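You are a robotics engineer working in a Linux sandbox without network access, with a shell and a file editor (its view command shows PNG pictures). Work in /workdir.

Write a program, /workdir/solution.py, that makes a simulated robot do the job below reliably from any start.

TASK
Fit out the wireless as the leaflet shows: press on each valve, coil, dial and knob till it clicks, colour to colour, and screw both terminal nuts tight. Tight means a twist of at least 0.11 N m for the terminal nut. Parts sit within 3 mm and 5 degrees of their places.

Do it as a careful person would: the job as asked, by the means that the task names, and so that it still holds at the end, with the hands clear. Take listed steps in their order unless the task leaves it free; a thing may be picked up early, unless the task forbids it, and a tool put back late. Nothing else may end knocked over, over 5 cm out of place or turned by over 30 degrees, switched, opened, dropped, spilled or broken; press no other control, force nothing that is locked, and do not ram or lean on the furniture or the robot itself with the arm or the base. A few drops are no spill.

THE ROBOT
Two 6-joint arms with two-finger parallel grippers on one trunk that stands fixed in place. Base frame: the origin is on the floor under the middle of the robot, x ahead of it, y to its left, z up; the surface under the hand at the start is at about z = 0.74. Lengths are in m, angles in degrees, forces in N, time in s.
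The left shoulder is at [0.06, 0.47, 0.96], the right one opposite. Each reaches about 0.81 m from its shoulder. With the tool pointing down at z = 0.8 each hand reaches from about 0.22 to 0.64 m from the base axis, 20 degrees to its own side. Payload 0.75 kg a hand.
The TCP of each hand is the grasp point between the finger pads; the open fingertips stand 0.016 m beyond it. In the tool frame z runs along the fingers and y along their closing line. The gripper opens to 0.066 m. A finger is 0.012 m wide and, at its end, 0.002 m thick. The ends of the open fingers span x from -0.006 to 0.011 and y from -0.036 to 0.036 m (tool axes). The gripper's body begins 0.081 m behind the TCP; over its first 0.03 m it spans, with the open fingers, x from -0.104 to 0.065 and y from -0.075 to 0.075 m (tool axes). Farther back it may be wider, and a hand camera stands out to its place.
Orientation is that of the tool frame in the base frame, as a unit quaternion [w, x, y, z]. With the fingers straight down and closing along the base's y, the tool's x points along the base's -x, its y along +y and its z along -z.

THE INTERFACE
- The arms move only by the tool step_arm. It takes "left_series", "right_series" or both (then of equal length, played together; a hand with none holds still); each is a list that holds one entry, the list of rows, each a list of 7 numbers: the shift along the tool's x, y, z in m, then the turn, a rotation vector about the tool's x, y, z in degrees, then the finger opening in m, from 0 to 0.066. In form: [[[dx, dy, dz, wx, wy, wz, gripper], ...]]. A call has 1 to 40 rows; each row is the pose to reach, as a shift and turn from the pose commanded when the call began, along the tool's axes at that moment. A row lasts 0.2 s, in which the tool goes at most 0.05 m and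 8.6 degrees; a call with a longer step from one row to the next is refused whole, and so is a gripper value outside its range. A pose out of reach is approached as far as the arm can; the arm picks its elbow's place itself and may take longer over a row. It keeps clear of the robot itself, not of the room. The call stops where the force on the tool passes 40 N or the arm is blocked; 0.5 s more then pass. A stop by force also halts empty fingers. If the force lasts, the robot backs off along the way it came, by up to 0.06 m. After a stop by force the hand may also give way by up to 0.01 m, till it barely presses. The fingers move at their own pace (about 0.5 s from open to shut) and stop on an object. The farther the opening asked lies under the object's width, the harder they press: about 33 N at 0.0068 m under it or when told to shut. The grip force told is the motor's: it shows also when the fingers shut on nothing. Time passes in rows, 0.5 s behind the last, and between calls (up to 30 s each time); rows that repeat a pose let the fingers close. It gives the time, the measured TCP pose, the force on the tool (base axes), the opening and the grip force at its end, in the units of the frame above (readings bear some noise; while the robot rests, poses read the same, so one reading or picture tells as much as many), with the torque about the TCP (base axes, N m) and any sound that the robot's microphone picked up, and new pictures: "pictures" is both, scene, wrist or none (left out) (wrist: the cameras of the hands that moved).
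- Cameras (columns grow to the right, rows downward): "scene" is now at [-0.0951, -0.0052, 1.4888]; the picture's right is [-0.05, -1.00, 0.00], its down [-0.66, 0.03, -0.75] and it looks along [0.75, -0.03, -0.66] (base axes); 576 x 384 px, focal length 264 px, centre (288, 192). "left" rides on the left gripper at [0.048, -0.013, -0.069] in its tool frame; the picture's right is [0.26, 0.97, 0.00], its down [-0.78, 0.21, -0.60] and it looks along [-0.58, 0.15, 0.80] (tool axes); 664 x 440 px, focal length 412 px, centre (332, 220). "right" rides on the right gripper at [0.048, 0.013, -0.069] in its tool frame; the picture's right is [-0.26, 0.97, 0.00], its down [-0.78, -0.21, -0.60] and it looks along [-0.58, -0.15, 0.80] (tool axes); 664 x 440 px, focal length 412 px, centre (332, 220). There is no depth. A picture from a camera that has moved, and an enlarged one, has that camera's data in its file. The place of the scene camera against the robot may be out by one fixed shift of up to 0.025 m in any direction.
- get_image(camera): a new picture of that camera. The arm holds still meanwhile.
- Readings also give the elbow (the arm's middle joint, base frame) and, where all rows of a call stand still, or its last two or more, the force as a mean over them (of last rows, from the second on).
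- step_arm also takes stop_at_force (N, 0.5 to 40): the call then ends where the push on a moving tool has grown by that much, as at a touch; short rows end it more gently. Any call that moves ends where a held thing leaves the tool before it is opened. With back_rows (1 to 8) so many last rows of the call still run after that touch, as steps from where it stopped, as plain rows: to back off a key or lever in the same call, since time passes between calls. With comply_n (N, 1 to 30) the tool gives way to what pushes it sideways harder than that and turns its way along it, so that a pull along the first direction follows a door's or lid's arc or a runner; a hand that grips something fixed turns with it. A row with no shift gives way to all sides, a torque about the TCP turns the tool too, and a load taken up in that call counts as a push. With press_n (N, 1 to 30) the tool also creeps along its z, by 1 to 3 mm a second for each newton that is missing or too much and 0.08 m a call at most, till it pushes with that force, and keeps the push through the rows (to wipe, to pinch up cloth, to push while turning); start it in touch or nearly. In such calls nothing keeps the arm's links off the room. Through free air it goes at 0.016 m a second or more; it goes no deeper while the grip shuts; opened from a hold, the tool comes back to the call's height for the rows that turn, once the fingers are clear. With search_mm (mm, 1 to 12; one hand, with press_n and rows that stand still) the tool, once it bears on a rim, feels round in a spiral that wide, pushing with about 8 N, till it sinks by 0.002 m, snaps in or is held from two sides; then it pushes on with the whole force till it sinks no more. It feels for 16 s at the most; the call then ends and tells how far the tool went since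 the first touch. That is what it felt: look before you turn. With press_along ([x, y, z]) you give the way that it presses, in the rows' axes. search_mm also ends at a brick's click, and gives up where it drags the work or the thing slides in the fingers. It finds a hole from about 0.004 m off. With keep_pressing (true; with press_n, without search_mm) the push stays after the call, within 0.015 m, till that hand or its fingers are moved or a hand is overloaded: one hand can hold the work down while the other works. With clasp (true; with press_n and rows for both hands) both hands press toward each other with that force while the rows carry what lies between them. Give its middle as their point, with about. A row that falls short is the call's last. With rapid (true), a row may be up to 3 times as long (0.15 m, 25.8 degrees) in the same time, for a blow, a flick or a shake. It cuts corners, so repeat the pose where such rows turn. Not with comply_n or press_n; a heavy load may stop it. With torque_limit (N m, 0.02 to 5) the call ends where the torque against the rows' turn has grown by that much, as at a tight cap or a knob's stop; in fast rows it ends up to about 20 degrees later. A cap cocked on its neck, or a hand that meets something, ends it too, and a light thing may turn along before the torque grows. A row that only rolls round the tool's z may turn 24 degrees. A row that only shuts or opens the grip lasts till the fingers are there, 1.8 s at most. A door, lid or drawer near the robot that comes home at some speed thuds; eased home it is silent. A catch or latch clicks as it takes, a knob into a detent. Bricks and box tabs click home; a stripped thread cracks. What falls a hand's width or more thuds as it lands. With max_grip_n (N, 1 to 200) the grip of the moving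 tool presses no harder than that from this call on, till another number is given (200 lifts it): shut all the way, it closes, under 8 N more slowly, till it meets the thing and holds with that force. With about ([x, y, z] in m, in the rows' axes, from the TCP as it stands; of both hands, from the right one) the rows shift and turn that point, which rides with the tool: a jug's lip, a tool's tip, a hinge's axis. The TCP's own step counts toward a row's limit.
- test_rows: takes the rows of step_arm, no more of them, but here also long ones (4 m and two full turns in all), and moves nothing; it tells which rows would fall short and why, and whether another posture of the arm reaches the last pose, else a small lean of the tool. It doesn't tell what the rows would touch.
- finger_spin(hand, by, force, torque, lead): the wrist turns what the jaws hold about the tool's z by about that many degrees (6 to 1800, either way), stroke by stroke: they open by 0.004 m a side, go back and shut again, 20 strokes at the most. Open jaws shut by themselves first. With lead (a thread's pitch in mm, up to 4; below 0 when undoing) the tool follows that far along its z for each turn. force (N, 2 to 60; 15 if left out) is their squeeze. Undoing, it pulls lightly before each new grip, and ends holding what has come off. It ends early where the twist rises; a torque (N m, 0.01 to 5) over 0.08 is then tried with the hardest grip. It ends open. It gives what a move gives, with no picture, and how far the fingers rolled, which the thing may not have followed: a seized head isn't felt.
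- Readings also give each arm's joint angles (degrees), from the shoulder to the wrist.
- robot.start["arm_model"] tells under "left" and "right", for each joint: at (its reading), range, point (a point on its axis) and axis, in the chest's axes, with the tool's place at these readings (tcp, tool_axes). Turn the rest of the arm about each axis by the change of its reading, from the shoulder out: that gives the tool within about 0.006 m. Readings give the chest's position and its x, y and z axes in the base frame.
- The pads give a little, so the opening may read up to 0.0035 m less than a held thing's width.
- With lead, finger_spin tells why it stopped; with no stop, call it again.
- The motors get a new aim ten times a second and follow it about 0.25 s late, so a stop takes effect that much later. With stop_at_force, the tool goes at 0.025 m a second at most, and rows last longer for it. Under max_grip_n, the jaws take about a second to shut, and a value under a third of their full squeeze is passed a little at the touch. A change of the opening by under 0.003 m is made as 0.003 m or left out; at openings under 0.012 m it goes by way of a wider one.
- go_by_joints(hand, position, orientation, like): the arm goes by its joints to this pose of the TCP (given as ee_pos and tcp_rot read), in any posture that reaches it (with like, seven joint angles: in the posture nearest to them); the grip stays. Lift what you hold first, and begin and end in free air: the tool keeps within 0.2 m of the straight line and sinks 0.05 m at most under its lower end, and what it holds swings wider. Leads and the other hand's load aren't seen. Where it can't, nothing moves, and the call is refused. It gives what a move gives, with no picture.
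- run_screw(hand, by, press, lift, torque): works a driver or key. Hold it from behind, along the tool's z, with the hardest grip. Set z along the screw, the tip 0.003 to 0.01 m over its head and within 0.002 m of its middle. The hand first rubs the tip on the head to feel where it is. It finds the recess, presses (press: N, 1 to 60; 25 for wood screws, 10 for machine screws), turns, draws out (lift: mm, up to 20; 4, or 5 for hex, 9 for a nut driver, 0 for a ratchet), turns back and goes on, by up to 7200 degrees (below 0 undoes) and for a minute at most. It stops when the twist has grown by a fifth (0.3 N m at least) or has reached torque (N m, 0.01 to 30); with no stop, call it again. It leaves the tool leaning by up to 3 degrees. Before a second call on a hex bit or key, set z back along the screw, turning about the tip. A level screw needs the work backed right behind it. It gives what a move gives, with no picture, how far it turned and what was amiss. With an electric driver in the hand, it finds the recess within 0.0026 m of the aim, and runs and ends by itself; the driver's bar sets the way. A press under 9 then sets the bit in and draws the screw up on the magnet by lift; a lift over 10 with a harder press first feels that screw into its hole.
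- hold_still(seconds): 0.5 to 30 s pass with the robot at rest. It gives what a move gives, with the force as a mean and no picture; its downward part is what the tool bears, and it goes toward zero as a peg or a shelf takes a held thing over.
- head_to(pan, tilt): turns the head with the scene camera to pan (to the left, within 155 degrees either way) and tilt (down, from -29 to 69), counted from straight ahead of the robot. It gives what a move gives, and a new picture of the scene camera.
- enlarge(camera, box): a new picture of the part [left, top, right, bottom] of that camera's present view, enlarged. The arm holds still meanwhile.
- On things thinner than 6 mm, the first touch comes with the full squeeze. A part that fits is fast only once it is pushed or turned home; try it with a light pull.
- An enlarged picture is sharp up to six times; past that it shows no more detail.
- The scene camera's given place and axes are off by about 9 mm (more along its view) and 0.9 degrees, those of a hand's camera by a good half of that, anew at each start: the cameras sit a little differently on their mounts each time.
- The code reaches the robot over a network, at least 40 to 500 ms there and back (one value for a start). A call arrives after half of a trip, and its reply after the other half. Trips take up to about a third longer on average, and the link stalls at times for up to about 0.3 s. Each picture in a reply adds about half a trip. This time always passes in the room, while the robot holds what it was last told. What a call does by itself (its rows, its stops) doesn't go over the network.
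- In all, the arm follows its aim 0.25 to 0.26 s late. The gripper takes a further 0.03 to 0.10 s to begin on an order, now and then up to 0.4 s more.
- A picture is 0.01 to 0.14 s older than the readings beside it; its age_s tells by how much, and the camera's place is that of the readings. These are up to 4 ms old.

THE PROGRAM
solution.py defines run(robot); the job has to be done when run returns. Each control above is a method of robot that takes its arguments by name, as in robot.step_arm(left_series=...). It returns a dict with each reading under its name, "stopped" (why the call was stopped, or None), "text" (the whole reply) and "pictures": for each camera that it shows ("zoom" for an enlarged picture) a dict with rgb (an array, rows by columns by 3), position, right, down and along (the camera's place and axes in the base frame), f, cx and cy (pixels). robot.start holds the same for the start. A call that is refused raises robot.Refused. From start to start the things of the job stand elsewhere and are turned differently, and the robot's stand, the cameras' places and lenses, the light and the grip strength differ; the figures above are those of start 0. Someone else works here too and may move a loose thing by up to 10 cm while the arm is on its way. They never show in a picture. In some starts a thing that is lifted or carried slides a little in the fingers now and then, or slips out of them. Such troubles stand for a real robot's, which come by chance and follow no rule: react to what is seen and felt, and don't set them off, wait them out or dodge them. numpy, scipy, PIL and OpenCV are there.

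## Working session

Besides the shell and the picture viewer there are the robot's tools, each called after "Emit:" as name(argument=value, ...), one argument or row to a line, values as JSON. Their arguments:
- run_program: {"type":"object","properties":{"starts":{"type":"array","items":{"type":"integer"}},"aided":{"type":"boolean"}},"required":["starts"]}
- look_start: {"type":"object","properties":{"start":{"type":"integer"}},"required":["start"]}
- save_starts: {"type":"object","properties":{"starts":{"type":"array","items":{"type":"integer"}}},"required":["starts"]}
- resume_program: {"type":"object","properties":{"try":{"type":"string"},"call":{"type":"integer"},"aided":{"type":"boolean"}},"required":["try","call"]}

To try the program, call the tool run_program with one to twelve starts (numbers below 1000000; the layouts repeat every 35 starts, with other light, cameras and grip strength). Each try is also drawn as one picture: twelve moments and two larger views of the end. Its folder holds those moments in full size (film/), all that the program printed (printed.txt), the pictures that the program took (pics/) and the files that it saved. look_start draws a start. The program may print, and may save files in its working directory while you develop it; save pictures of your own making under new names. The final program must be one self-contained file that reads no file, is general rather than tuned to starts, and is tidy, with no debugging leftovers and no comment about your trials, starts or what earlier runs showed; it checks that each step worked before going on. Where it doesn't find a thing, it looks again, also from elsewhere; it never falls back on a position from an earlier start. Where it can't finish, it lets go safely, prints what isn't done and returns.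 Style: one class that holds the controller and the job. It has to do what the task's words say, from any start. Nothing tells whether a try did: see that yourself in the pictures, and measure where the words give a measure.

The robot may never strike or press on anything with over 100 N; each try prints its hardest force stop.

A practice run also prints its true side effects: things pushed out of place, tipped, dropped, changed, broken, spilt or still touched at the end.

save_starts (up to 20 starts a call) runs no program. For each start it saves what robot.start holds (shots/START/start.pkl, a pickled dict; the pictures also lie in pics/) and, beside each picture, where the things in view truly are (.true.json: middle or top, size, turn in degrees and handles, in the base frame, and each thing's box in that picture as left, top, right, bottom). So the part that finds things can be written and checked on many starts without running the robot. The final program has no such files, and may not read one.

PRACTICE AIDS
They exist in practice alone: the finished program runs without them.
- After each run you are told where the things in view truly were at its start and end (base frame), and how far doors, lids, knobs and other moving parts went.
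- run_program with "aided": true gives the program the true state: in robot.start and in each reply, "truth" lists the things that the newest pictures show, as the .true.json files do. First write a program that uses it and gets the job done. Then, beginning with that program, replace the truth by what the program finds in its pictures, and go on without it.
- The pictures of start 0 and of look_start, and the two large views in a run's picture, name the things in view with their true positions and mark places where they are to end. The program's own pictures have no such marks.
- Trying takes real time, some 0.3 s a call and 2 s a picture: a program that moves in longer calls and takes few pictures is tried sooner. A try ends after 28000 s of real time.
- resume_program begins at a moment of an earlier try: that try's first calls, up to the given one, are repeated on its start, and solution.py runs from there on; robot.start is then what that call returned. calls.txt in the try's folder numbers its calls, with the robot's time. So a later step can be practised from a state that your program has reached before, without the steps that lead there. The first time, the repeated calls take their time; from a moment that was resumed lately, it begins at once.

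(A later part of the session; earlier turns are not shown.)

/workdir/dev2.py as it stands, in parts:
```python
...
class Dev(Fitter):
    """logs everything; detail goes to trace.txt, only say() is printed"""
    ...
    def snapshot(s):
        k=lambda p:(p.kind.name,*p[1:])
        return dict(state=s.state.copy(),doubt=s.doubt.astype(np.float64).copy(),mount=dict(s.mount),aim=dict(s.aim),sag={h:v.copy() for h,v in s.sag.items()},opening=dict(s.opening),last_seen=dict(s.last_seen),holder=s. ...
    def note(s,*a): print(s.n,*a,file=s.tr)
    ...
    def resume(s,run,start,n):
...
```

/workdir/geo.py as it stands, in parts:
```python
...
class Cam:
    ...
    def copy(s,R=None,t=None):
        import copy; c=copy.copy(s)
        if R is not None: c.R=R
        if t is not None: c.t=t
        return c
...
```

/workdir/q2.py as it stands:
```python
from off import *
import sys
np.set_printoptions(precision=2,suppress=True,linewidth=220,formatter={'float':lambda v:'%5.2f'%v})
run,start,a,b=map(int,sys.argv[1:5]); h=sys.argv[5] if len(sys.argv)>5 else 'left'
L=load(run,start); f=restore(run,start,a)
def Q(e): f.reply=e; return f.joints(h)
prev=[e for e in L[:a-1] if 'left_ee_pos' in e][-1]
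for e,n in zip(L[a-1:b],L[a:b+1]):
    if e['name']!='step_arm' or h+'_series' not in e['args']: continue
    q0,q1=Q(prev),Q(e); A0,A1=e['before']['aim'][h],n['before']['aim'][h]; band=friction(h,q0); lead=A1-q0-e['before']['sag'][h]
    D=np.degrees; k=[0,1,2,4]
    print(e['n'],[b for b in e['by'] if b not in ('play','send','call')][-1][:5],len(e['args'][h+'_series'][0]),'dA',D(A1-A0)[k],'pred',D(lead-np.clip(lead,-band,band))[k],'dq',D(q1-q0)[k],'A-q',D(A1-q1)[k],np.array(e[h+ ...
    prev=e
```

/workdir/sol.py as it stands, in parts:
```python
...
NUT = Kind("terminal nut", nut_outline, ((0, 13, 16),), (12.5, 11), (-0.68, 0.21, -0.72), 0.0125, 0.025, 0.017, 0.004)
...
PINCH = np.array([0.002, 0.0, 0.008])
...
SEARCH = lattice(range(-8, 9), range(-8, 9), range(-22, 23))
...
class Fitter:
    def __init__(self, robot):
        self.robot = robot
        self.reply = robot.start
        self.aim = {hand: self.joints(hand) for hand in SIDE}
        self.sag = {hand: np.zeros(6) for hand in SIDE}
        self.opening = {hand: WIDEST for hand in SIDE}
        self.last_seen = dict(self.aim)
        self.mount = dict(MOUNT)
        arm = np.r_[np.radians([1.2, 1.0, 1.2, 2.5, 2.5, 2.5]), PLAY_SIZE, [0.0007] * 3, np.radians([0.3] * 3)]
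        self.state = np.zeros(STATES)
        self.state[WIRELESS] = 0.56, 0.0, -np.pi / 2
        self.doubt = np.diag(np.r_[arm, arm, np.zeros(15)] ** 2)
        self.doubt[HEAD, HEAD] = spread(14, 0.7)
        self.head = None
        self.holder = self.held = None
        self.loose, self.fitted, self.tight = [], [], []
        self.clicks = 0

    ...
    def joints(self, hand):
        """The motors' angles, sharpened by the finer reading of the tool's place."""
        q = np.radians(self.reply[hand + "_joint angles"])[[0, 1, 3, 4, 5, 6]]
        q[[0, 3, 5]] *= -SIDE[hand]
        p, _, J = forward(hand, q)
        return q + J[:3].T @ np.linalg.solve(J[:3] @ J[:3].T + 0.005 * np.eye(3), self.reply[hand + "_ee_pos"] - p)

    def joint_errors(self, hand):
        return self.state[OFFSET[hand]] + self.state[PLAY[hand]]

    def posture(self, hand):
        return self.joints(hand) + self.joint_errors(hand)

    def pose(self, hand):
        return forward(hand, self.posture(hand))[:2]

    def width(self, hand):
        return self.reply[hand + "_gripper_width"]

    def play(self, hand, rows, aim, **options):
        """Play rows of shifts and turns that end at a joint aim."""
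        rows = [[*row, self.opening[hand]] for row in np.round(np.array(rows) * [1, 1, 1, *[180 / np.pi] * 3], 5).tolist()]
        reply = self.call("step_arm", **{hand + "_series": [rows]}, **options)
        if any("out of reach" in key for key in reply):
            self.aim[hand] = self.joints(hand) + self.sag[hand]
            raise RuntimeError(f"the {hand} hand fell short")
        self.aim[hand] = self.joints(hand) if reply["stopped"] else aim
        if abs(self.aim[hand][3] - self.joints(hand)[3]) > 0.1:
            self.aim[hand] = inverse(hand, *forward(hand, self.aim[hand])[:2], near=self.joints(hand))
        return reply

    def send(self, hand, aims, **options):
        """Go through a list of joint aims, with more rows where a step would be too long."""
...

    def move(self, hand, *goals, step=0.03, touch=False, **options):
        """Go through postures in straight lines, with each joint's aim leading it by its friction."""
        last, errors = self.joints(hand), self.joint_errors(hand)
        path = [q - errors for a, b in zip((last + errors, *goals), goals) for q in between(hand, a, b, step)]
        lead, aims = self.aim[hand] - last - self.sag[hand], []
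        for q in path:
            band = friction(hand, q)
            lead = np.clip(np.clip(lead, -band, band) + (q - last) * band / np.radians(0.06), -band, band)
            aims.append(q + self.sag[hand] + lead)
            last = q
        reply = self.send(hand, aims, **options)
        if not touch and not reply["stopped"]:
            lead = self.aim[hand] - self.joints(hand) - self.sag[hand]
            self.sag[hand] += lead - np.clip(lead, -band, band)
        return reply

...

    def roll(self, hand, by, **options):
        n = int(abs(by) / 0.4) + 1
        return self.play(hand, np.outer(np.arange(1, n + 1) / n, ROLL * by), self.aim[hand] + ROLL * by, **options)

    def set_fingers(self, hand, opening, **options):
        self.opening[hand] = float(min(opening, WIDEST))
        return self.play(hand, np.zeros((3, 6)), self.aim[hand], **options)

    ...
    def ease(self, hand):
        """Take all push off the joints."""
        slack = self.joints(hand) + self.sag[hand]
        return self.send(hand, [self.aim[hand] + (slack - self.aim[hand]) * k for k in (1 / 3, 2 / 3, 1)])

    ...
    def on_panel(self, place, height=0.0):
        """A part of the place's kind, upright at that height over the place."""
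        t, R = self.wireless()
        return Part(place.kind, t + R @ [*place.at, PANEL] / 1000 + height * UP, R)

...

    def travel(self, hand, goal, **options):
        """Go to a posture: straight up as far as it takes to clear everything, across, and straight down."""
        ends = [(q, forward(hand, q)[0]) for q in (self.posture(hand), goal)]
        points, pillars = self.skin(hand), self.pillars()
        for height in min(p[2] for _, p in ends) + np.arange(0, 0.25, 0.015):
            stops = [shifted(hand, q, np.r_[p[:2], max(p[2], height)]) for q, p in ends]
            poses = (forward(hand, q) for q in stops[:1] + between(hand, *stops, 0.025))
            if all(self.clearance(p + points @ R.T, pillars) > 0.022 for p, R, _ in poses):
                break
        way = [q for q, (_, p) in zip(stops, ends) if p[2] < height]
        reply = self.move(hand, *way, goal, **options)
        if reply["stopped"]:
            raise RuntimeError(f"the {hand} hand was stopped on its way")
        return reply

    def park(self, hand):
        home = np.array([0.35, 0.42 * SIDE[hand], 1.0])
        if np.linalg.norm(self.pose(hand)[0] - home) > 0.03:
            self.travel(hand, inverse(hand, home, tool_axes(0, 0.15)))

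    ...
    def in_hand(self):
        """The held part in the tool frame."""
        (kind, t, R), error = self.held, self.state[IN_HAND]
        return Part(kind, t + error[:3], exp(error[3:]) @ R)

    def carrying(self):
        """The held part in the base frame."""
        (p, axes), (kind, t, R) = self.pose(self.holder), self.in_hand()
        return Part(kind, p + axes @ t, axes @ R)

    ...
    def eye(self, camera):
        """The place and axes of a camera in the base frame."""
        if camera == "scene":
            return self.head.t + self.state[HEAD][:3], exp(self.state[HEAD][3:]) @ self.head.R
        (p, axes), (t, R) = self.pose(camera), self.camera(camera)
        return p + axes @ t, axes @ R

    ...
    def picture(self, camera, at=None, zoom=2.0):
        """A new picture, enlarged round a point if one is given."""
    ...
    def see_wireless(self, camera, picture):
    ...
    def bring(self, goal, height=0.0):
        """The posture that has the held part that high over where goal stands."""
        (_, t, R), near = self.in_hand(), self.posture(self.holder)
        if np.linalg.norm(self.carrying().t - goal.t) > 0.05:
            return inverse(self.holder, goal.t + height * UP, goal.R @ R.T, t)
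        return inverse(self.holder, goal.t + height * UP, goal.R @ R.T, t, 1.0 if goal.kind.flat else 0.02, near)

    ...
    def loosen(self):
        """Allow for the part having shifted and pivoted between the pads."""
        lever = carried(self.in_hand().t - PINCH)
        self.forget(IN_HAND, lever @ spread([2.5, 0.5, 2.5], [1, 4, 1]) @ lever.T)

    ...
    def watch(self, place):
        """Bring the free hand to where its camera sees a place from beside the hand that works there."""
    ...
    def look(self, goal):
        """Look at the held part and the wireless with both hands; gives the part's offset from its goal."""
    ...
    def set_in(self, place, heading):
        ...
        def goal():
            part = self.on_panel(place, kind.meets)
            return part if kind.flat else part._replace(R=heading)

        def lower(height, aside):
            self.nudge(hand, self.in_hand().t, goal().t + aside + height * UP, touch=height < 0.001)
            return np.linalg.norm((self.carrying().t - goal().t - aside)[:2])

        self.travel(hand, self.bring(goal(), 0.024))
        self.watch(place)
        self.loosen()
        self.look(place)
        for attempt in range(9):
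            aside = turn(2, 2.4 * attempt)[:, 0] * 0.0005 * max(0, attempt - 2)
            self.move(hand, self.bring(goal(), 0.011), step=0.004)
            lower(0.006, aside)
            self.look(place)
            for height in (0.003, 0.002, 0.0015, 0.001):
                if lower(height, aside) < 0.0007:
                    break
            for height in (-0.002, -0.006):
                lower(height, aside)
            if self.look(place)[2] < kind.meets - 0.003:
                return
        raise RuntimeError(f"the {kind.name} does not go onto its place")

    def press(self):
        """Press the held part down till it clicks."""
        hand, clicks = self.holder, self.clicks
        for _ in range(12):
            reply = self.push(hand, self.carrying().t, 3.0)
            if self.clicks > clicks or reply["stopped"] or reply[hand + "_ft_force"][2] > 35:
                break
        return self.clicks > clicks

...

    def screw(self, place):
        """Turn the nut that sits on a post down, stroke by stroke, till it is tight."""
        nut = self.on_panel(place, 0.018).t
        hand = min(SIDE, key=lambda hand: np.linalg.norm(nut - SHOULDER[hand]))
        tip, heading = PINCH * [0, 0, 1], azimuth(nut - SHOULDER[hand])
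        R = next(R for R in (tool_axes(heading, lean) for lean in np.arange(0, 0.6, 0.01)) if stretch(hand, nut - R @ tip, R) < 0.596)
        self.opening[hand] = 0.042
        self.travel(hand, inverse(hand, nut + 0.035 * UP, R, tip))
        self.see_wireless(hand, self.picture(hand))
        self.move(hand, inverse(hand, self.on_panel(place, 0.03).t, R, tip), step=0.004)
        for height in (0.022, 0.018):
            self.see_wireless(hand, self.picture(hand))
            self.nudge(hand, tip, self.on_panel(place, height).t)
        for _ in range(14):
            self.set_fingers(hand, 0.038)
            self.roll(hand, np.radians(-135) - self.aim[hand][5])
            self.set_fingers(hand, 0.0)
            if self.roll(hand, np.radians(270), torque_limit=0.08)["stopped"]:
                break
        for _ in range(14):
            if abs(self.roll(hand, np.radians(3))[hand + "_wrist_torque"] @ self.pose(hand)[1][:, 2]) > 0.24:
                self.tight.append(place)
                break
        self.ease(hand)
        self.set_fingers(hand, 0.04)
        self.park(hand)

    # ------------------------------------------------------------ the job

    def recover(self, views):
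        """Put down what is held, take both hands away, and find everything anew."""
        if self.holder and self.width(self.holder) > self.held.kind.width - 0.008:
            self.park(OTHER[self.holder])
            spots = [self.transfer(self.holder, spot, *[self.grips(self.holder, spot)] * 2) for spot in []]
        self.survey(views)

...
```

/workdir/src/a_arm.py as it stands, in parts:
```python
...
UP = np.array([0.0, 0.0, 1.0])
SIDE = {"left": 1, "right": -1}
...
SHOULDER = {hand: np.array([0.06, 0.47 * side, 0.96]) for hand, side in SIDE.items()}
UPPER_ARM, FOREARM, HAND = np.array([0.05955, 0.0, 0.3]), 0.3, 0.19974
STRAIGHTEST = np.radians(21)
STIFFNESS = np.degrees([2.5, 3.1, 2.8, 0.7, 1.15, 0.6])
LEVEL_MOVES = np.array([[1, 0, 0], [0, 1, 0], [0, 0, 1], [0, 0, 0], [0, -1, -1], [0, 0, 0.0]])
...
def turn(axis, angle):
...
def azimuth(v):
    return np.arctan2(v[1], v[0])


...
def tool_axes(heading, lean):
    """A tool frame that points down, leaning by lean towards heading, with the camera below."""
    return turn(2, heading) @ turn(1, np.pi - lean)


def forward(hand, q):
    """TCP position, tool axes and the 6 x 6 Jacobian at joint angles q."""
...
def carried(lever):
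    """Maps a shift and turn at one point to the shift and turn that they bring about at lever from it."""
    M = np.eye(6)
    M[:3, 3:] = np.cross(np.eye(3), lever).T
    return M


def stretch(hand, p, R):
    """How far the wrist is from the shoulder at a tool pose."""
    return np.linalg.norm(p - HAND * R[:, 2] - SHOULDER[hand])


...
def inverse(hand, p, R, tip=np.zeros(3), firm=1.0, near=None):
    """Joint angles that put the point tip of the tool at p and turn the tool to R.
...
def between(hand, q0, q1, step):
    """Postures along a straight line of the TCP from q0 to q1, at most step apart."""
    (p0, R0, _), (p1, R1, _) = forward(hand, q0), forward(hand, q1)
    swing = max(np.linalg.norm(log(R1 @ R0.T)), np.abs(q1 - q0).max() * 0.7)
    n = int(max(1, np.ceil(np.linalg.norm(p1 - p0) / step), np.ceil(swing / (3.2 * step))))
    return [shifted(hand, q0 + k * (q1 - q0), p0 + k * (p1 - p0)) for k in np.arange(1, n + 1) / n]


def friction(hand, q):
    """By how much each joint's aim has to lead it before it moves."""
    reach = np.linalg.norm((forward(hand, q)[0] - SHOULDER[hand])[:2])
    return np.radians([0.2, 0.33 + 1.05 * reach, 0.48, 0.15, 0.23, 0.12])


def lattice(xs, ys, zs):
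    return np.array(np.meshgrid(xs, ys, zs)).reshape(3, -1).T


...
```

```bash
cd /workdir && python3 - <<'E'
p='src/a_arm.py'; s=open(p).read()
s=s.replace('[2.5, 3.1, 2.8, 0.7, 1.15, 0.6]','[2.5, 3.1, 2.8, 0.7, 1.15, np.inf]')
a=s.index('def friction'); b=s.index('def lattice')
s=s[:a]+'''def friction(hand, q):
    """By how much each joint's aim has to lead it before it moves, backward and forward."""
    reach = np.linalg.norm((forward(hand, q)[0] - SHOULDER[hand])[:2])
    return np.radians([[-0.2, -1.94 * reach, -0.48, -0.15, -0.24, -0.12], [0.2, reach, 0.42, 0.15, 0.24, 0.12]])


'''+s[b:]
open(p,'w').write(s)
p='src/d_motion.py'; s=open(p).read()
s=s.replace("self.sag = {hand: np.zeros(6) for hand in SIDE}","self.astray = {hand: np.zeros(6) for hand in SIDE}")
s=s.replace("self.aim[hand] = self.joints(hand) + self.sag[hand]","self.aim[hand] = self.joints(hand)")
s=s.replace('''    def joint_errors(self''','''    def lead(self, hand):
        """How far the motors' aims lie from the joints, told by the force readings of a hand that touches nothing."""
        _, R, J = forward(hand, self.joints(hand))
        wrench = np.r_[self.reply[hand + "_ft_force"], self.reply[hand + "_wrist_torque"]]
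        return -wrench @ carried(-HAND * R[:, 2]) @ J / STIFFNESS

    def joint_errors(self''')
a=s.index('    def move(self'); b=s.index('    def roll(')
s=s[:a]+'''    def move(self, hand, *goals, step=0.03, **options):
        """Go through postures in straight lines, with each joint's aim leading it by its friction."""
        last, errors = self.joints(hand), self.joint_errors(hand)
        path = [q - errors for a, b in zip((last + errors, *goals), goals) for q in between(hand, a, b, step)]
        lead, aims = self.aim[hand] - last, []
        for q in path:
            low, high = friction(hand, q)
            lead = np.clip(np.clip(lead, low, high) + (q - last) * (high - low) / np.radians(0.12), low, high)
            aims.append(q + lead)
            last = q
        reply = self.send(hand, aims, **options)
        if reply["stopped"]:
            raise RuntimeError(f"the {hand} hand was stopped on its way")
        astray = self.joints(hand) + np.clip(self.lead(hand), 1.3 * low, 1.3 * high) - self.aim[hand]
        self.aim[hand], self.astray[hand] = self.aim[hand] + 0.25 * astray, 0.75 * astray
        return reply

    def nudge(self, hand, tip, target, touch=False):
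        """Bring a point of the tool to a target close by.

        The arm takes turns only coarsely, so this looks for the plain shift that drags the joints there through their friction.
        """
        q, (p, R, J), (aim_p, aim_R, aim_J) = self.joints(hand), forward(hand, self.posture(hand)), forward(hand, self.aim[hand])
        winding = np.linalg.solve(aim_J.T @ aim_J + 1e-5 * np.eye(6), aim_J[:3].T)
        (low, high), effect = friction(hand, q), (carried(R @ tip) @ J)[:3]
        shift = way = target - p - R @ tip
        for cell in (0.001, 0.0002, 0.00005):
            shifts = shift + cell * SEARCH
            lead = self.aim[hand] + self.astray[hand] - q + shifts @ winding.T
            miss = (lead - np.clip(lead, low, high)) @ effect.T - way
            shift = shifts[(miss**2 @ [1, 1, 0.3] + (shifts - way) ** 2 @ [0.015, 0.015, 0.002]).argmin()]
        n = int(np.linalg.norm(shift) / 0.003) + 2
        rows = np.outer(np.arange(1, n + 1) / n, np.r_[shift @ aim_R, 0, 0, 0])
        if not self.play(hand, rows, inverse(hand, aim_p + shift, aim_R, near=self.aim[hand]))["stopped"] and not touch:
            moved = self.joints(hand) - q
            lead = np.select([moved > 0.002, moved < -0.002], [high, low], np.clip(self.lead(hand), low, high))
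            self.astray[hand] += 0.6 * (self.joints(hand) + lead - self.aim[hand] - self.astray[hand])

'''+s[b:]
s=s.replace("slack = self.joints(hand) + self.sag[hand]","slack = self.joints(hand) + friction(hand, self.aim[hand]).mean(0)")
s=s.replace('''        reply = self.move(hand, *way, goal, **options)
        if reply["stopped"]:
            raise RuntimeError(f"the {hand} hand was stopped on its way")
        return reply
''','''        self.move(hand, *way, goal)
''').replace("def travel(self, hand, goal, **options)","def travel(self, hand, goal)").replace("def move(self, hand, *goals, step=0.03, **options)","def move(self, hand, *goals, step=0.03)")
s=s.replace('''        reply = self.send(hand, aims, **options)
        if reply["stopped"]:
            raise''','''        if self.send(hand, aims)["stopped"]:
            raise''').replace('''0.75 * astray
        return reply
''','''0.75 * astray
''')
open(p,'w').write(s)

p='src/h_job.py'; s=open(p).read()
a=s.index('        def lower(height'); b=s.index('    def press(')
s=s[:a]+'''        def lower(height, aside):
            self.nudge(hand, self.in_hand().t, goal().t + aside + height * UP, touch=height < 0.001)
            return self.carrying().t - goal().t - aside

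        self.travel(hand, self.bring(goal(), 0.026))
        self.watch(place)
        self.loosen()
        self.look(place)
        for attempt in range(9):
            aside = turn(2, 2.4 * attempt)[:, 0] * 0.0005 * max(0, attempt - 2)
            self.move(hand, self.bring(goal(), 0.019), self.bring(goal(), 0.012), step=0.004)
            lower(min(0.008, (self.carrying().t - goal().t)[2] - 0.002), aside)
            off = self.look(place) - kind.meets * UP - aside
            for _ in range(4):
                if off[2] < 0.001 or off[2] < 0.0045 and np.linalg.norm(off[:2]) < 0.0006:
                    break
                off = lower(min(0.0035, off[2] - 0.001), aside)
            for height in (-0.0025, -0.0065):
                lower(height, aside)
            if self.look(place)[2] < kind.meets - 0.0028:
                return
        raise RuntimeError(f"the {kind.name} does not go onto its place")

'''+s[b:]
a=s.index('    def screw('); b=s.index('    # ------------------------------------------------------------ the job')
s=s[:a]+'''    def grip_nut(self, hand, place, tip, angle):
        """Roll the open hand to an angle and shut it on the nut that sits on a post, with the point tip on the nut's axis."""
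        self.set_fingers(hand, 0.04)
        self.roll(hand, angle - self.aim[hand][5])
        for _ in range(3):
            self.see_wireless(hand, self.picture(hand))
            (p, R), target = self.pose(hand), self.on_panel(place, 0.015).t
            if np.linalg.norm((p + R @ tip - target) * [1, 1, 0.5]) < 0.0012:
                break
            self.nudge(hand, tip, target)
        self.set_fingers(hand, 0.0)

    def run_down(self, hand):
        """Turn a gripped nut stroke by stroke, till it bites or the fingers lose their hold."""
        for _ in range(12):
            if self.width(hand) < NUT.width - 0.002 or self.roll(hand, STROKE, torque_limit=0.08)["stopped"]:
                break
            self.set_fingers(hand, 0.04)
            self.roll(hand, -STROKE)
            self.set_fingers(hand, 0.0)

    def tighten(self, hand):
        """Turn a gripped nut on in small steps; gives the greatest twist that was read, which includes the wrist's friction."""
        twist = 0.0
        while twist < TIGHT and self.aim[hand][5] < 0.5 and self.width(hand) > NUT.width - 0.002:
            twist = max(twist, -np.dot(self.roll(hand, 0.05)[hand + "_wrist_torque"], self.pose(hand)[1][:, 2]))
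        return twist

    def screw(self, place):
        """Turn the nut that sits on a post down till it is tight."""
        nut, tip = self.on_panel(place, 0.015).t, PINCH * [0, 0, 1]
        hand = min(SIDE, key=lambda hand: np.linalg.norm(nut - SHOULDER[hand]))
        upright = (tool_axes(azimuth(nut - SHOULDER[hand]), lean) for lean in np.arange(0, 0.6, 0.01))
        R = next(R for R in upright if stretch(hand, nut - R @ tip, R) < 0.592)
        self.opening[hand] = 0.044
        self.travel(hand, inverse(hand, nut + 0.035 * UP, R, tip))
        self.see_wireless(hand, self.picture(hand))
        self.move(hand, inverse(hand, self.on_panel(place, 0.023).t, R, tip), step=0.004)
        for _ in range(5):
            self.grip_nut(hand, place, tip, -STROKE / 2)
            self.run_down(hand)
            self.grip_nut(hand, place, PINCH, -0.25)
            if self.tighten(hand) > 0.8 * TIGHT:
                self.tight.append(place)
                break
        self.set_fingers(hand, 0.044)
        self.park(hand)

'''+s[b:]
open(p,'w').write(s)
p='src/d_motion.py'; s=open(p).read()
s=s.replace('LEANS = ','STROKE, TIGHT = np.radians(270), 0.3\nLEANS = ',1)
open(p,'w').write(s)
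for p in ('dev2.py','off.py'):
    s=open(p).read().replace("sag={h:v.copy() for h,v in s.sag.items()}","astray={h:v.copy() for h,v in s.astray.items()}").replace("'sag'","'astray'"); open(p,'w').write(s)
s=open('q2.py').read().replace("band=friction(h,q0); lead=A1-q0-e['before']['sag'][h]","lo,hi=friction(h,q0); lead=A1-q0+e['before']['astray'][h]").replace("-band,band","lo,hi"); open('q2.py','w').write(s)
E
./build.sh; grep -n "sag" sol.py; cp runs/020_start2/solution.py solution.py
```

```text
(no output)
```

Emit:
run_program(
  starts=[2],
  aided=true,
)

```text
start 2: the program ran to its end; ended at 745 s after 537 calls; force stops 1, the hardest at 40 N; side effects: wireless dial0 is still touched; picture: runs/026_start2/film.png
truly, at the start (base frame, m): valve wireless middle [0.513, -0.037, 0.776], turned -104.0 degrees; red valve middle [0.544, -0.372, 0.784], turned -76.0 degrees; yellow valve middle [0.632, -0.304, 0.784], turned -58.0 degrees; green valve middle [0.539, -0.287, 0.784], turned -93.0 degrees; blue valve middle [0.629, -0.383, 0.784], turned -95.0 degrees; orange coil middle [0.641, 0.216, 0.777], turned -119.0 degrees; purple coil middle [0.666, 0.337, 0.77], turned -127.0 degrees; large brown dial middle [0.563, 0.219, 0.752], turned -89.0 degrees; large brown dial middle [0.577, 0.302, 0.752], turned -63.0 degrees; small cream knob middle [0.417, -0.287, 0.749], turned -81.0 degrees; small cream knob middle [0.413, -0.339, 0.749], turned -68.0 degrees; small cream knob middle [0.428, -0.403, 0.749], turned -127.0 degrees; small cream knob middle [0.498, 0.236, 0.749], turned -128.0 degrees; terminal nut middle [0.385, 0.262, 0.748], turned -115.0 degrees; terminal nut middle [0.468, 0.363, 0.748], turned -122.0 degrees
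truly, at the end (base frame, m): valve wireless middle [0.511, -0.038, 0.776], turned -104.0 degrees; red valve middle [0.544, -0.372, 0.784], turned -76.0 degrees; yellow valve middle [0.632, -0.304, 0.784], turned -58.0 degrees; green valve middle [0.539, -0.287, 0.784], turned -93.0 degrees; blue valve middle [0.629, -0.383, 0.784], turned -95.0 degrees; orange coil middle [0.641, 0.216, 0.777], turned -119.0 degrees; purple coil middle [0.666, 0.337, 0.77], turned -127.0 degrees; large brown dial middle [0.495, 0.098, 0.811], turned -113.0 degrees; large brown dial middle [0.476, 0.018, 0.809], turned -92.0 degrees; small cream knob middle [0.488, -0.175, 0.806], turned -84.0 degrees; small cream knob middle [0.502, -0.119, 0.806], turned -71.0 degrees; small cream knob middle [0.516, -0.062, 0.806], turned -106.0 degrees; small cream knob middle [0.53, -0.006, 0.806], turned -147.0 degrees; terminal nut middle [0.439, -0.082, 0.808], turned -135.0 degrees; leaflet middle [0.818, -0.105, 0.873], turned -82.0 degrees
29 missing []
56 fitted terminal nut
146 tight True
175 fitted terminal nut
334 tight False
367 fitted knob
399 fitted knob
435 fitted knob
471 fitted knob
504 fitted dial
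537 STOP ['press', 'push', 'send'] stopped in row 4 (left hand): the force on the tool passed its limit at 40 N (the readings are from 
537 ERROR the dial did not click
```

```bash
cd /workdir && cat > tr.sh <<'E'
#!/bin/sh
# tr.sh run start from to [all]
f=$(ls -d runs/$(printf %03d $1)_start$2*/ | head -1)trace.txt
awk -v a=$3 -v b=$4 '$1>=a && $1<=b' $f | { if [ -z "$5" ]; then grep -v "^[0-9]*   [HW] "; else cat; fi; } | cut -c1-170 | sed 's/set_in\.//; s/screw\./s./; s/travel.move/tm/; s/set_fingers/fing/; s/lower.nudge/ln/; s/  */ /g; s/\[ /[/g'
E
chmod +x tr.sh; ./tr.sh 26 2 40 56; ./tr.sh 26 2 57 334 | grep -v "fing" | awk '{printf "%s %s %s %s %s | ", $1,$3,$9,$11,($3=="LOOK"?$0:"")}' | sed 's/s\.//g; s/run_down/rd/g; s/grip_nut/gn/g; s/tighten.roll/T/g' | cut -c1-5000
```

```text
41 l tm 14 F [-10.4 15.2 0.4] Tz -0.05 w 0.0246 off [-1.3 2.7 35.7] tilt 1.2 
42 r watch.tm 10 F [-4.7 -6.9 1. ] Tz -0.1 w 0.066 
44 LOOK [0.5 2.6 35.2] tilt 1.0 true [0.7 2.7 34. ] tilt 2
45 l move 4 F [1.5 -1.3 3.1] Tz -0.02 w 0.0246 off [0.4 1.3 24. ] tilt 0.4 
46 l ln 3 F [-1.5 3.2 3.7] Tz 0.05 w 0.0246 off [-1.1 1. 17.7] tilt 0.6 
48 LOOK [-1. 1.6 17.6] tilt 3.7 true [-0.3 0.7 16. ] tilt 1
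49 l ln 3 F [-10.7 15.2 1.9] Tz 0.02 w 0.0246 off [-0.7 0.4 13.3] tilt 4.0 
50 l ln 3 F [-9.1 12.6 3.6] Tz -0.02 w 0.0246 off [-0. 0.4 10.6] tilt 4.2 
52 LOOK [0.1 0.7 10.9] tilt 3.4 true [0.7 -0.3 10. ] tilt 0
53 l let_go.ease 3 F [-4.8 5.4 2.9] Tz 0.0 w 0.0246 off [0.1 0.6 10.9] tilt 3.4 
54 l let_go.fing 3 F [-8.8 12. -0.3] Tz 0.07 w 0.0345 off [0.3 1.3 11. ] tilt 3.7 
55 r park.tm 10 F [-7.9 -1.7 -3.8] Tz 0.02 w 0.066 
56 l park.tm 19 F [1.8 -0.7 -5.8] Tz 0.01 w 0.0345 
56 fitted terminal nut
57 tm Tz w  | 59 move Tz w  | 61 gn.roll Tz w  | 63 gn.nudge Tz w  | 65 gn.nudge Tz w  | 68 rd.roll Tz w  | 70 rd.roll ] 0.0  | 72 rd.roll Tz w  | 74 rd.roll Tz w  | 76 rd.roll Tz w  | 78 rd.roll Tz w  | 81 gn.roll Tz w  | 83 gn.nudge Tz w  | 86 T Tz w  | 87 T Tz w  | 88 T Tz w  | 89 T Tz w  | 90 T Tz w  | 91 T Tz w  | 92 T ] 0.0  | 93 T Tz w  | 94 T Tz w  | 95 T Tz w  | 96 T Tz w  | 97 T Tz w  | 98 T Tz w  | 99 T Tz w  | 100 T Tz w  | 102 gn.roll Tz w  | 104 gn.nudge Tz w  | 106 gn.nudge Tz w  | 109 rd.roll Tz w  | 111 rd.roll Tz w  | 113 rd.roll Tz w  | 115 rd.roll Tz w  | 117 rd.roll Tz w  | 119 rd.roll Tz w  | 121 rd.roll Tz w  | 123 rd.roll Tz w  | 125 rd.roll Tz w  | 125 ['screw', 12 hand):  | 127 gn.roll ] -0.03  | 129 gn.nudge Tz w  | 131 gn.nudge Tz w  | 134 T ] 0.12  | 135 T Tz w  | 136 T Tz w  | 137 T Tz w  | 138 T Tz w  | 139 T Tz w  | 140 T Tz w  | 141 T Tz w  | 142 T Tz w  | 143 T Tz w  | 144 T Tz w  | 146 park.tm Tz w  | 146 True    | 146 1 cost [467.1  | 147 take.inspect.tm Tz w  | 149 take.tm Tz w  | 150 take.move Tz w  | 152 take.nudge Tz w  | 154 take.nudge Tz w  | 156 take.move Tz w  | 158 tm ] 0.05  | 159 tm ] 0.0  | 160 watch.tm Tz w  | 162 [0.4 [-1.1 22.  | 163 move Tz w  | 164 ln Tz w  | 166 [-1.8 [-2.1 16.  | 167 ln Tz w  | 168 ln Tz w  | 170 [0.9 [-0.1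 10.  | 171 let_go.ease Tz w  | 173 park.tm Tz w  | 174 park.tm Tz w  | 175 park.tm Tz w  | 175 terminal    | 176 tm Tz w  | 178 move Tz w  | 180 gn.roll Tz w  | 182 gn.nudge Tz w  | 184 gn.nudge Tz w  | 186 gn.nudge Tz w  | 189 gn.roll Tz w  | 191 gn.nudge Tz w  | 193 gn.nudge Tz w  | 196 T ] 0.08  | 197 T Tz w  | 198 T Tz w  | 199 T Tz w  | 200 T ] 0.03  | 201 T Tz w  | 202 T Tz w  | 203 T Tz w  | 204 T Tz w  | 205 T Tz w  | 206 T Tz w  | 207 T Tz w  | 208 T ] 0.11  | 209 T ] 0.06  | 210 T Tz w  | 212 gn.roll Tz w  | 214 gn.nudge ] -0.02  | 216 gn.nudge Tz w  | 220 gn.roll Tz w  | 222 gn.nudge ] 0.06  | 225 T Tz w  | 226 T Tz w  | 227 T Tz w  | 228 T Tz w  | 229 T Tz w  | 230 T Tz w  | 231 T Tz w  | 232 T Tz w  | 233 T Tz w  | 234 T Tz w  | 235 T Tz w  | 236 T Tz w  | 237 T Tz w  | 238 T Tz w  | 239 T Tz w  | 241 gn.roll Tz w  | 243 gn.nudge Tz w  | 245 gn.nudge Tz w  | 249 gn.roll Tz w  | 251 gn.nudge ] 0.0  | 253 gn.nudge Tz w  | 256 T ] 0.09  | 257 T Tz w  | 258 T Tz w  | 259 T Tz w  | 260 T ] 0.1  | 261 T Tz w  | 262 T Tz w  | 263 T Tz w  | 264 T Tz w  | 265 T Tz w  | 266 T Tz w  | 267 T ] 0.08  | 268 T Tz w  | 269 T Tz w  | 270 T Tz w  | 271 T Tz w  | 273 gn.roll Tz w  | 275 gn.nudge Tz w  | 277 gn.nudge ] -0.06  | 281 gn.roll Tz w  | 283 gn.nudge Tz w  | 286 T Tz w  | 287 T Tz w  | 288 T Tz w  | 289 T Tz w  | 290 T Tz w  | 291 T Tz w  | 292 T Tz w  | 293 T Tz w  | 294 T Tz w  | 295 T Tz w  | 296 T Tz w  | 297 T Tz w  | 298 T Tz w  | 299 T Tz w  | 300 T Tz w  | 302 gn.roll Tz w  | 304 gn.nudge Tz w  | 306 gn.nudge Tz w  | 310 gn.roll Tz w  | 312 gn.nudge Tz w  | 314 gn.nudge Tz w  | 317 T Tz w  | 318 T Tz w  | 319 T Tz w  | 320 T ] 0.08  | 321 T Tz w  | 322 T Tz w  | 323 T Tz w  | 324 T Tz w  | 325 T ] 0.08  | 326 T ] 0.08  | 327 T Tz w  | 328 T Tz w  | 329 T Tz w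  | 330 T ] 0.05  | 331 T Tz w  | 332 T Tz w  | 334 park.tm Tz w  | 334 False    | 334 2 1 234.6  | 
```

```bash
cd /workdir && ./tr.sh 26 2 156 175 | grep "LOOK\|off"; ./tr.sh 26 2 335 540 | grep "LOOK\|off\|PLAN" | sed 's/Tz [^ ]* //'
```

```text
159 l tm 2 F [-11.2 16.4 2. ] Tz 0.0 w 0.0244 off [-3.6 4.4 23.7] tilt 2.0 
162 LOOK [0.4 0.8 21.4] tilt 2.8 true [-1.1 3.5 22. ] tilt 3
163 l move 7 F [-1.1 2.4 3.8] Tz 0.06 w 0.0244 off [-2.4 3.3 17.8] tilt 1.4 
164 l ln 3 F [-10.5 18. 2.7] Tz 0.06 w 0.0244 off [0.1 -0.2 16.4] tilt 1.5 
166 LOOK [-1.8 3.6 17.7] tilt 3.0 true [-2.1 2.5 16. ] tilt 4
167 l ln 3 F [-11.4 18.4 3.1] Tz 0.05 w 0.0244 off [-0.4 0.4 13. ] tilt 3.3 
168 l ln 3 F [-14.9 23.7 4.5] Tz -0.04 w 0.0246 off [0.2 0.7 10.8] tilt 3.0 
170 LOOK [0.9 0.2 10.7] tilt 1.3 true [-0.1 -0.5 10. ] tilt 0
171 l let_go.ease 3 F [7.8 -12.4 2.1] Tz -0.06 w 0.0246 off [0.9 0.2 10.6] tilt 1.4 
172 l let_go.fing 3 F [0.2 -0.8 -0.6] Tz 0.05 w 0.0345 off [0.9 0.3 10.7] tilt 1.4 
346 l tm 11 F [-12.3 11.6 1. ] w 0.0246 off [-2.6 1.7 35.1] tilt 0.6 
349 LOOK [-1.1 3.7 35.9] tilt 0.8 true [-1.2 3.5 36. ] tilt 1
350 l move 4 F [2.4 -0.3 3.6] w 0.0246 off [-0.7 0.8 21.7] tilt 0.4 
351 l ln 3 F [-13.5 13.2 1.5] w 0.0246 off [-0.6 0.9 17.4] tilt 0.9 
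353 LOOK [-0.4 0.9 17.4] tilt 0.3 true [-1.2 1.5 17. ] tilt 1
354 l ln 2 F [-12.3 12.3 2.3] w 0.0246 off [0.1 0.2 15.9] tilt 0.3 
355 l ln 3 F [-10.1 11.9 2.9] w 0.0246 off [-0.8 -1.3 11.8] tilt 0.5 
356 l ln 3 F [-9.2 7.8 6.5] w 0.0246 off [0.7 -0.9 10.4] tilt 0.4 
358 LOOK [0.4 -0.7 10.4] tilt 0.7 true [-0.2 -0.5 10. ] tilt 2
359 l press.push 4 F [-2.3 2.7 3.8] w 0.0246 off [-0.3 0. 3.3] tilt 1.2 
360 l press.push 4 F [-3. 3.9 7.7] w 0.0246 off [-0.5 -0.2 1.9] tilt 1.2 
361 l press.push 4 F [1.6 -1.6 12.7] w 0.0246 off [-0.4 -0.3 1.6] tilt 1.2 
362 l press.push 4 F [1. -0.2 17.2] w 0.0246 off [-0.4 -0. 1. ] tilt 1.3 
363 l press.push 4 F [5.5 -5.5 19.6] w 0.0246 off [-0.3 -0.1 0.4] tilt 1.2 snap
364 l let_go.ease 3 F [-4.1 2.3 -1. ] w 0.0246 off [-0.4 0.1 0.7] tilt 1.3 
365 l let_go.fing 3 F [0.8 0.4 0. ] w 0.0345 off [-0.2 0.7 0.8] tilt 1.3 
367 PLAN 3 knob right lean 24 cost 1 [429.9 -401.7 738.6] [520.7 -56.3 796.5]
379 r tm 15 F [-12.3 -12.2 0.9] w 0.0248 off [-3.4 -1. 33.6] tilt 1.0 
382 LOOK [-0.5 1.6 33.8] tilt 0.8 true [-0.1 1.7 33. ] tilt 1
383 r move 4 F [2.6 2. 4.2] w 0.0248 off [0.4 -2. 21.7] tilt 0.5 
384 r ln 3 F [-12.9 -12.7 1. ] w 0.0248 off [0.8 -1.7 18.9] tilt 1.0 
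386 LOOK [0.8 -1.4 18.8] tilt 0.8 true [0.9 -1.3 18. ] tilt 1
387 r ln 2 F [-10.9 -11.7 0.8] w 0.0248 off [0.1 0.3 16.5] tilt 0.9 
388 r ln 4 F [-9.5 -8.4 2.8] w 0.0248 off [-0.2 0.6 10. ] tilt 1.1 
389 r ln 3 F [-8.2 -8.5 3.9] w 0.0248 off [0.1 0.6 8. ] tilt 1.2 
391 LOOK [0. 0.6 7.9] tilt 1.3 true [-0.1 0.7 7. ] tilt 2
392 r press.push 4 F [-3.3 -3.8 4.2] w 0.0248 off [-0.5 0.4 2.2] tilt 1.5 
393 r press.push 4 F [0.7 0.3 8. ] w 0.0248 off [-0.5 0.3 1.9] tilt 1.5 
394 r press.push 4 F [6. 4.2 15.1] w 0.0248 off [-0.1 0.3 1.5] tilt 1.5 
395 r press.push 4 F [0.9 0.2 15.1] w 0.0248 off [-0.2 0.1 0.8] tilt 1.6 snap
396 r let_go.ease 3 F [-7.7 -7.1 -0.8] w 0.0248 off [-0.4 0.3 0.7] tilt 1.7 
397 r let_go.fing 3 F [-2.1 -1.9 0. ] w 0.0338 off [0.9 0.1 1. ] tilt 1.6 
399 PLAN 4 knob right lean 12 cost 1 [419.8 -336. 741.1] [506.2 -113.7 796.5]
411 r tm 11 F [-11.4 -9.6 0.5] w 0.0242 off [-2. -1.2 35.6] tilt 0.5 
414 LOOK [1.1 0.3 35.1] tilt 0.6 true [1.9 1. 34. ] tilt 1
415 r move 4 F [-5.4 -5. 2.4] w 0.0242 off [-0.3 -2.2 20.2] tilt 0.6 
416 r ln 3 F [-12.2 -10.9 1.2] w 0.0242 off [-0.7 1.4 19.5] tilt 1.1 
418 LOOK [-0.9 1.8 19.7] tilt 0.8 true [-1.1 2. 19. ] tilt 2
419 r ln 3 F [-6.3 -4.5 2.4] w 0.0242 off [0.6 0.8 18.2] tilt 0.8 
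420 r ln 3 F [6.2 6.3 2.3] w 0.0242 off [0.6 -0. 17.1] tilt 0.8 
421 r ln 2 F [7.4 5.2 1.7] w 0.0242 off [-0.4 -1. 15. ] tilt 0.9 
422 r ln 3 F [-4.1 -4. 2.9] w 0.0242 off [-0.2 -0.7 14. ] tilt 0.8 
423 r ln 3 F [3. 2.4 3.5] w 0.0242 off [0.5 -0.1 11.3] tilt 0.7 
424 r ln 3 F [1.9 1.5 3.2] w 0.0242 off [0. -0. 8.5] tilt 0.7 
426 LOOK [0.1 0.1 8. ] tilt 1.0 true [-0.1 0. 7. ] tilt 2
427 r press.push 4 F [6.7 5.8 4. ] w 0.0242 off [-0.6 -0.2 2.3] tilt 0.9 
428 r press.push 4 F [5.7 4.6 9.2] w 0.0242 off [-0.6 -0.1 1.9] tilt 0.7 
429 r press.push 4 F [2.8 2.7 11.1] w 0.0242 off [-0.5 -0.2 1.7] tilt 0.8 
430 r press.push 4 F [5.9 4.3 18.9] w 0.0242 off [-0.4 -0.2 1.5] tilt 0.8 
431 r press.push 4 F [4.6 3.3 20.4] w 0.0242 off [-0.7 -0.2 0.4] tilt 0.5 snap
432 r let_go.ease 3 F [-0.8 -0.3 -1.4] w 0.0242 off [-0.7 0.1 0.3] tilt 0.5 
433 r let_go.fing 3 F [6.9 7.1 -0.4] w 0.0343 off [0.3 0.3 0.5] tilt 0.8 
435 PLAN 5 knob right lean 12 cost 0 [418.3 -276.7 742.3] [492.9 -170.2 796.5]
447 r tm 8 F [-11.2 -7.8 0. ] w 0.0235 off [-2.2 -1. 36.8] tilt 0.4 
450 LOOK [0.4 0.7 36.8] tilt 1.6 true [0.9 1.3 36. ] tilt 1
451 r move 5 F [2. 1.2 5.2] w 0.0235 off [-0.5 -0.5 24.5] tilt 0.1 
452 r ln 4 F [-11.2 -8.9 0.7] w 0.0235 off [0.6 0.5 22.4] tilt 0.6 
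454 LOOK [0.5 0.5 22.5] tilt 0.8 true [0.9 1.3 21. ] tilt 2
455 r ln 3 F [-6.3 -4.6 3. ] w 0.0235 off [0.6 0.6 18. ] tilt 0.9 
456 r ln 3 F [4.6 4.8 0.7] w 0.0235 off [1. 0.3 18. ] tilt 1.0 
457 r ln 2 F [4. 3.4 -0.5] w 0.0235 off [0.9 0.2 17.8] tilt 1.1 
458 r ln 2 F [6.5 4.8 0.7] w 0.0235 off [-0.3 -0.5 16.2] tilt 1.1 
459 r ln 4 F [-7.8 -5.2 1.9] w 0.0235 off [-0.4 0.3 10.3] tilt 1.2 
460 r ln 3 F [-9.6 -7.1 2.2] w 0.0235 off [-0.4 0. 5.9] tilt 1.4 
462 LOOK [-0.3 0.3 6. ] tilt 1.6 true [-0.1 1.3 5. ] tilt 2
463 r press.push 4 F [-1.8 -1.3 3.9] w 0.0235 off [-0.1 0.3 2.6] tilt 1.6 
464 r press.push 4 F [-0.5 -0.6 8.2] w 0.0235 off [0. 0. 2.1] tilt 1.7 
465 r press.push 4 F [-1.3 -1. 12.4] w 0.0235 off [0.2 0. 2. ] tilt 1.5 
466 r press.push 4 F [3.4 3.4 18.7] w 0.0232 off [-0. -0. 1.6] tilt 1.6 
467 r press.push 4 F [1.9 0.8 18.8] w 0.0235 off [0. -0.2 0.6] tilt 1.6 snap
468 r let_go.ease 3 F [-8.6 -7.2 -4.4] w 0.0235 off [-0.5 -0. 0.3] tilt 1.7 
469 r let_go.fing 3 F [2.8 2.4 -0.5] w 0.0345 off [0.1 0.3 0.1] tilt 1.8 
471 PLAN 6 dial left lean 24 cost 0 [574.5 305.2 737.5] [479.6 22.4 796.5]
483 l tm 15 F [-3.7 3.6 3.4] w 0.0329 off [-1.8 1.4 33.9] tilt 0.8 
486 LOOK [-1.5 2.1 33. ] tilt 0.7 true [-2.3 2.7 32. ] tilt 1
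487 l move 4 F [-1.3 0.8 3.4] w 0.0329 off [0. 1.7 21.9] tilt 0.6 
488 l ln 3 F [-3.5 3.9 3. ] w 0.0329 off [-0. 2.3 16.2] tilt 0.8 
490 LOOK [0.2 2.4 16.2] tilt 0.7 true [-0.3 1.7 15. ] tilt 1
491 l ln 3 F [-11.1 12.4 1.2] w 0.0329 off [-1.2 0.4 13.9] tilt 0.8 
492 l ln 3 F [-9.1 8.2 2.4] w 0.0329 off [-0.7 0. 11.6] tilt 0.9 
493 l ln 3 F [-11.6 10.4 1.9] w 0.0329 off [0.1 -0.5 7.1] tilt 1.0 
495 LOOK [0.3 0.1 7.3] tilt 0.9 true [-0.3 -0.3 6. ] tilt 2
496 l press.push 4 F [2.1 -2.4 3.1] w 0.0329 off [0.1 0.5 3.9] tilt 1.0 
497 l press.push 4 F [-8.2 8.2 7.6] w 0.0329 off [-0.3 0.7 2.5] tilt 1.4 
498 l press.push 4 F [2.6 -3.9 12.3] w 0.0329 off [-0.4 0.7 1.4] tilt 1.4 
499 l press.push 4 F [-2.8 2.4 15.3] w 0.0329 off [-0.5 0.7 1.3] tilt 1.4 
500 l press.push 4 F [4.7 -5.4 19.9] w 0.0329 off [-0.4 0.6 0.4] tilt 1.4 snap
501 l let_go.ease 3 F [-6.7 6.1 -2.7] w 0.0329 off [-0.5 0.8 0.7] tilt 1.4 
502 l let_go.fing 3 F [1.2 -1.8 0.7] w 0.0407 off [-0.1 1.1 0.8] tilt 1.4 
504 PLAN 7 dial left lean 12 cost 0 [562.6 226. 739.6] [498.8 102.8 796.5]
516 l tm 9 F [0.6 -2.5 3.6] w 0.0313 off [-2.1 -1.2 39.1] tilt 0.2 
519 LOOK [-5.5 2.6 35.9] tilt 8.8 true [-2.4 0.2 37. ] tilt 1
520 l move 17 F [1.9 -1. 4.4] w 0.0313 off [0.1 -0.4 23.9] tilt 0.3 
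521 l ln 2 F [-2.7 2.4 3.4] w 0.0313 off [-0.7 -0.3 21.1] tilt 0.4 
523 LOOK [2.8 -2.5 22.2] tilt 5.3 true [-0.4 -2.8 18. ] tilt 8
524 l ln 3 F [6.7 -5.9 1.1] w 0.0313 off [-0.7 0.4 15.6] tilt 4.9 
525 l ln 3 F [5.4 -4.4 1.8] w 0.0313 off [-0.5 -0.1 14.4] tilt 5.1 
526 l ln 3 F [-4.5 3.8 2.9] w 0.0313 off [0.4 0.5 11.6] tilt 5.1 
527 l ln 4 F [1.9 -1. 3.6] w 0.0313 off [0.6 0. 6.7] tilt 5.5 
529 LOOK [0.5 -0.2 7.3] tilt 6.7 true [-2.4 0.2 3. ] tilt 8
530 l press.push 4 F [-4.4 3.3 3.4] w 0.0313 off [0.8 0.4 5.3] tilt 6.8 
531 l press.push 4 F [5.6 -4.4 11.9] w 0.0313 off [1.1 0.2 5. ] tilt 6.9 
532 l press.push 4 F [6.1 -6.1 16. ] w 0.0313 off [1.1 0.1 4.9] tilt 7.0 
533 l press.push 4 F [3.7 -2.8 17.9] w 0.0313 off [0.9 0.1 4.7] tilt 6.9 
534 l press.push 4 F [2.7 -1.7 22.1] w 0.0313 off [0.8 0.1 4.4] tilt 6.8 
535 l press.push 4 F [10.3 -8.7 27.5] w 0.0313 off [0.8 0.1 3.9] tilt 6.8 
536 l press.push 4 F [5.7 -4.5 29.2] w 0.0313 off [0.6 0.2 3.7] tilt 6.8 
537 l press.push 4 F [-2.9 3.8 2.2] w 0.0308 off [-0.4 2.1 -1.2] tilt 6.3 
```

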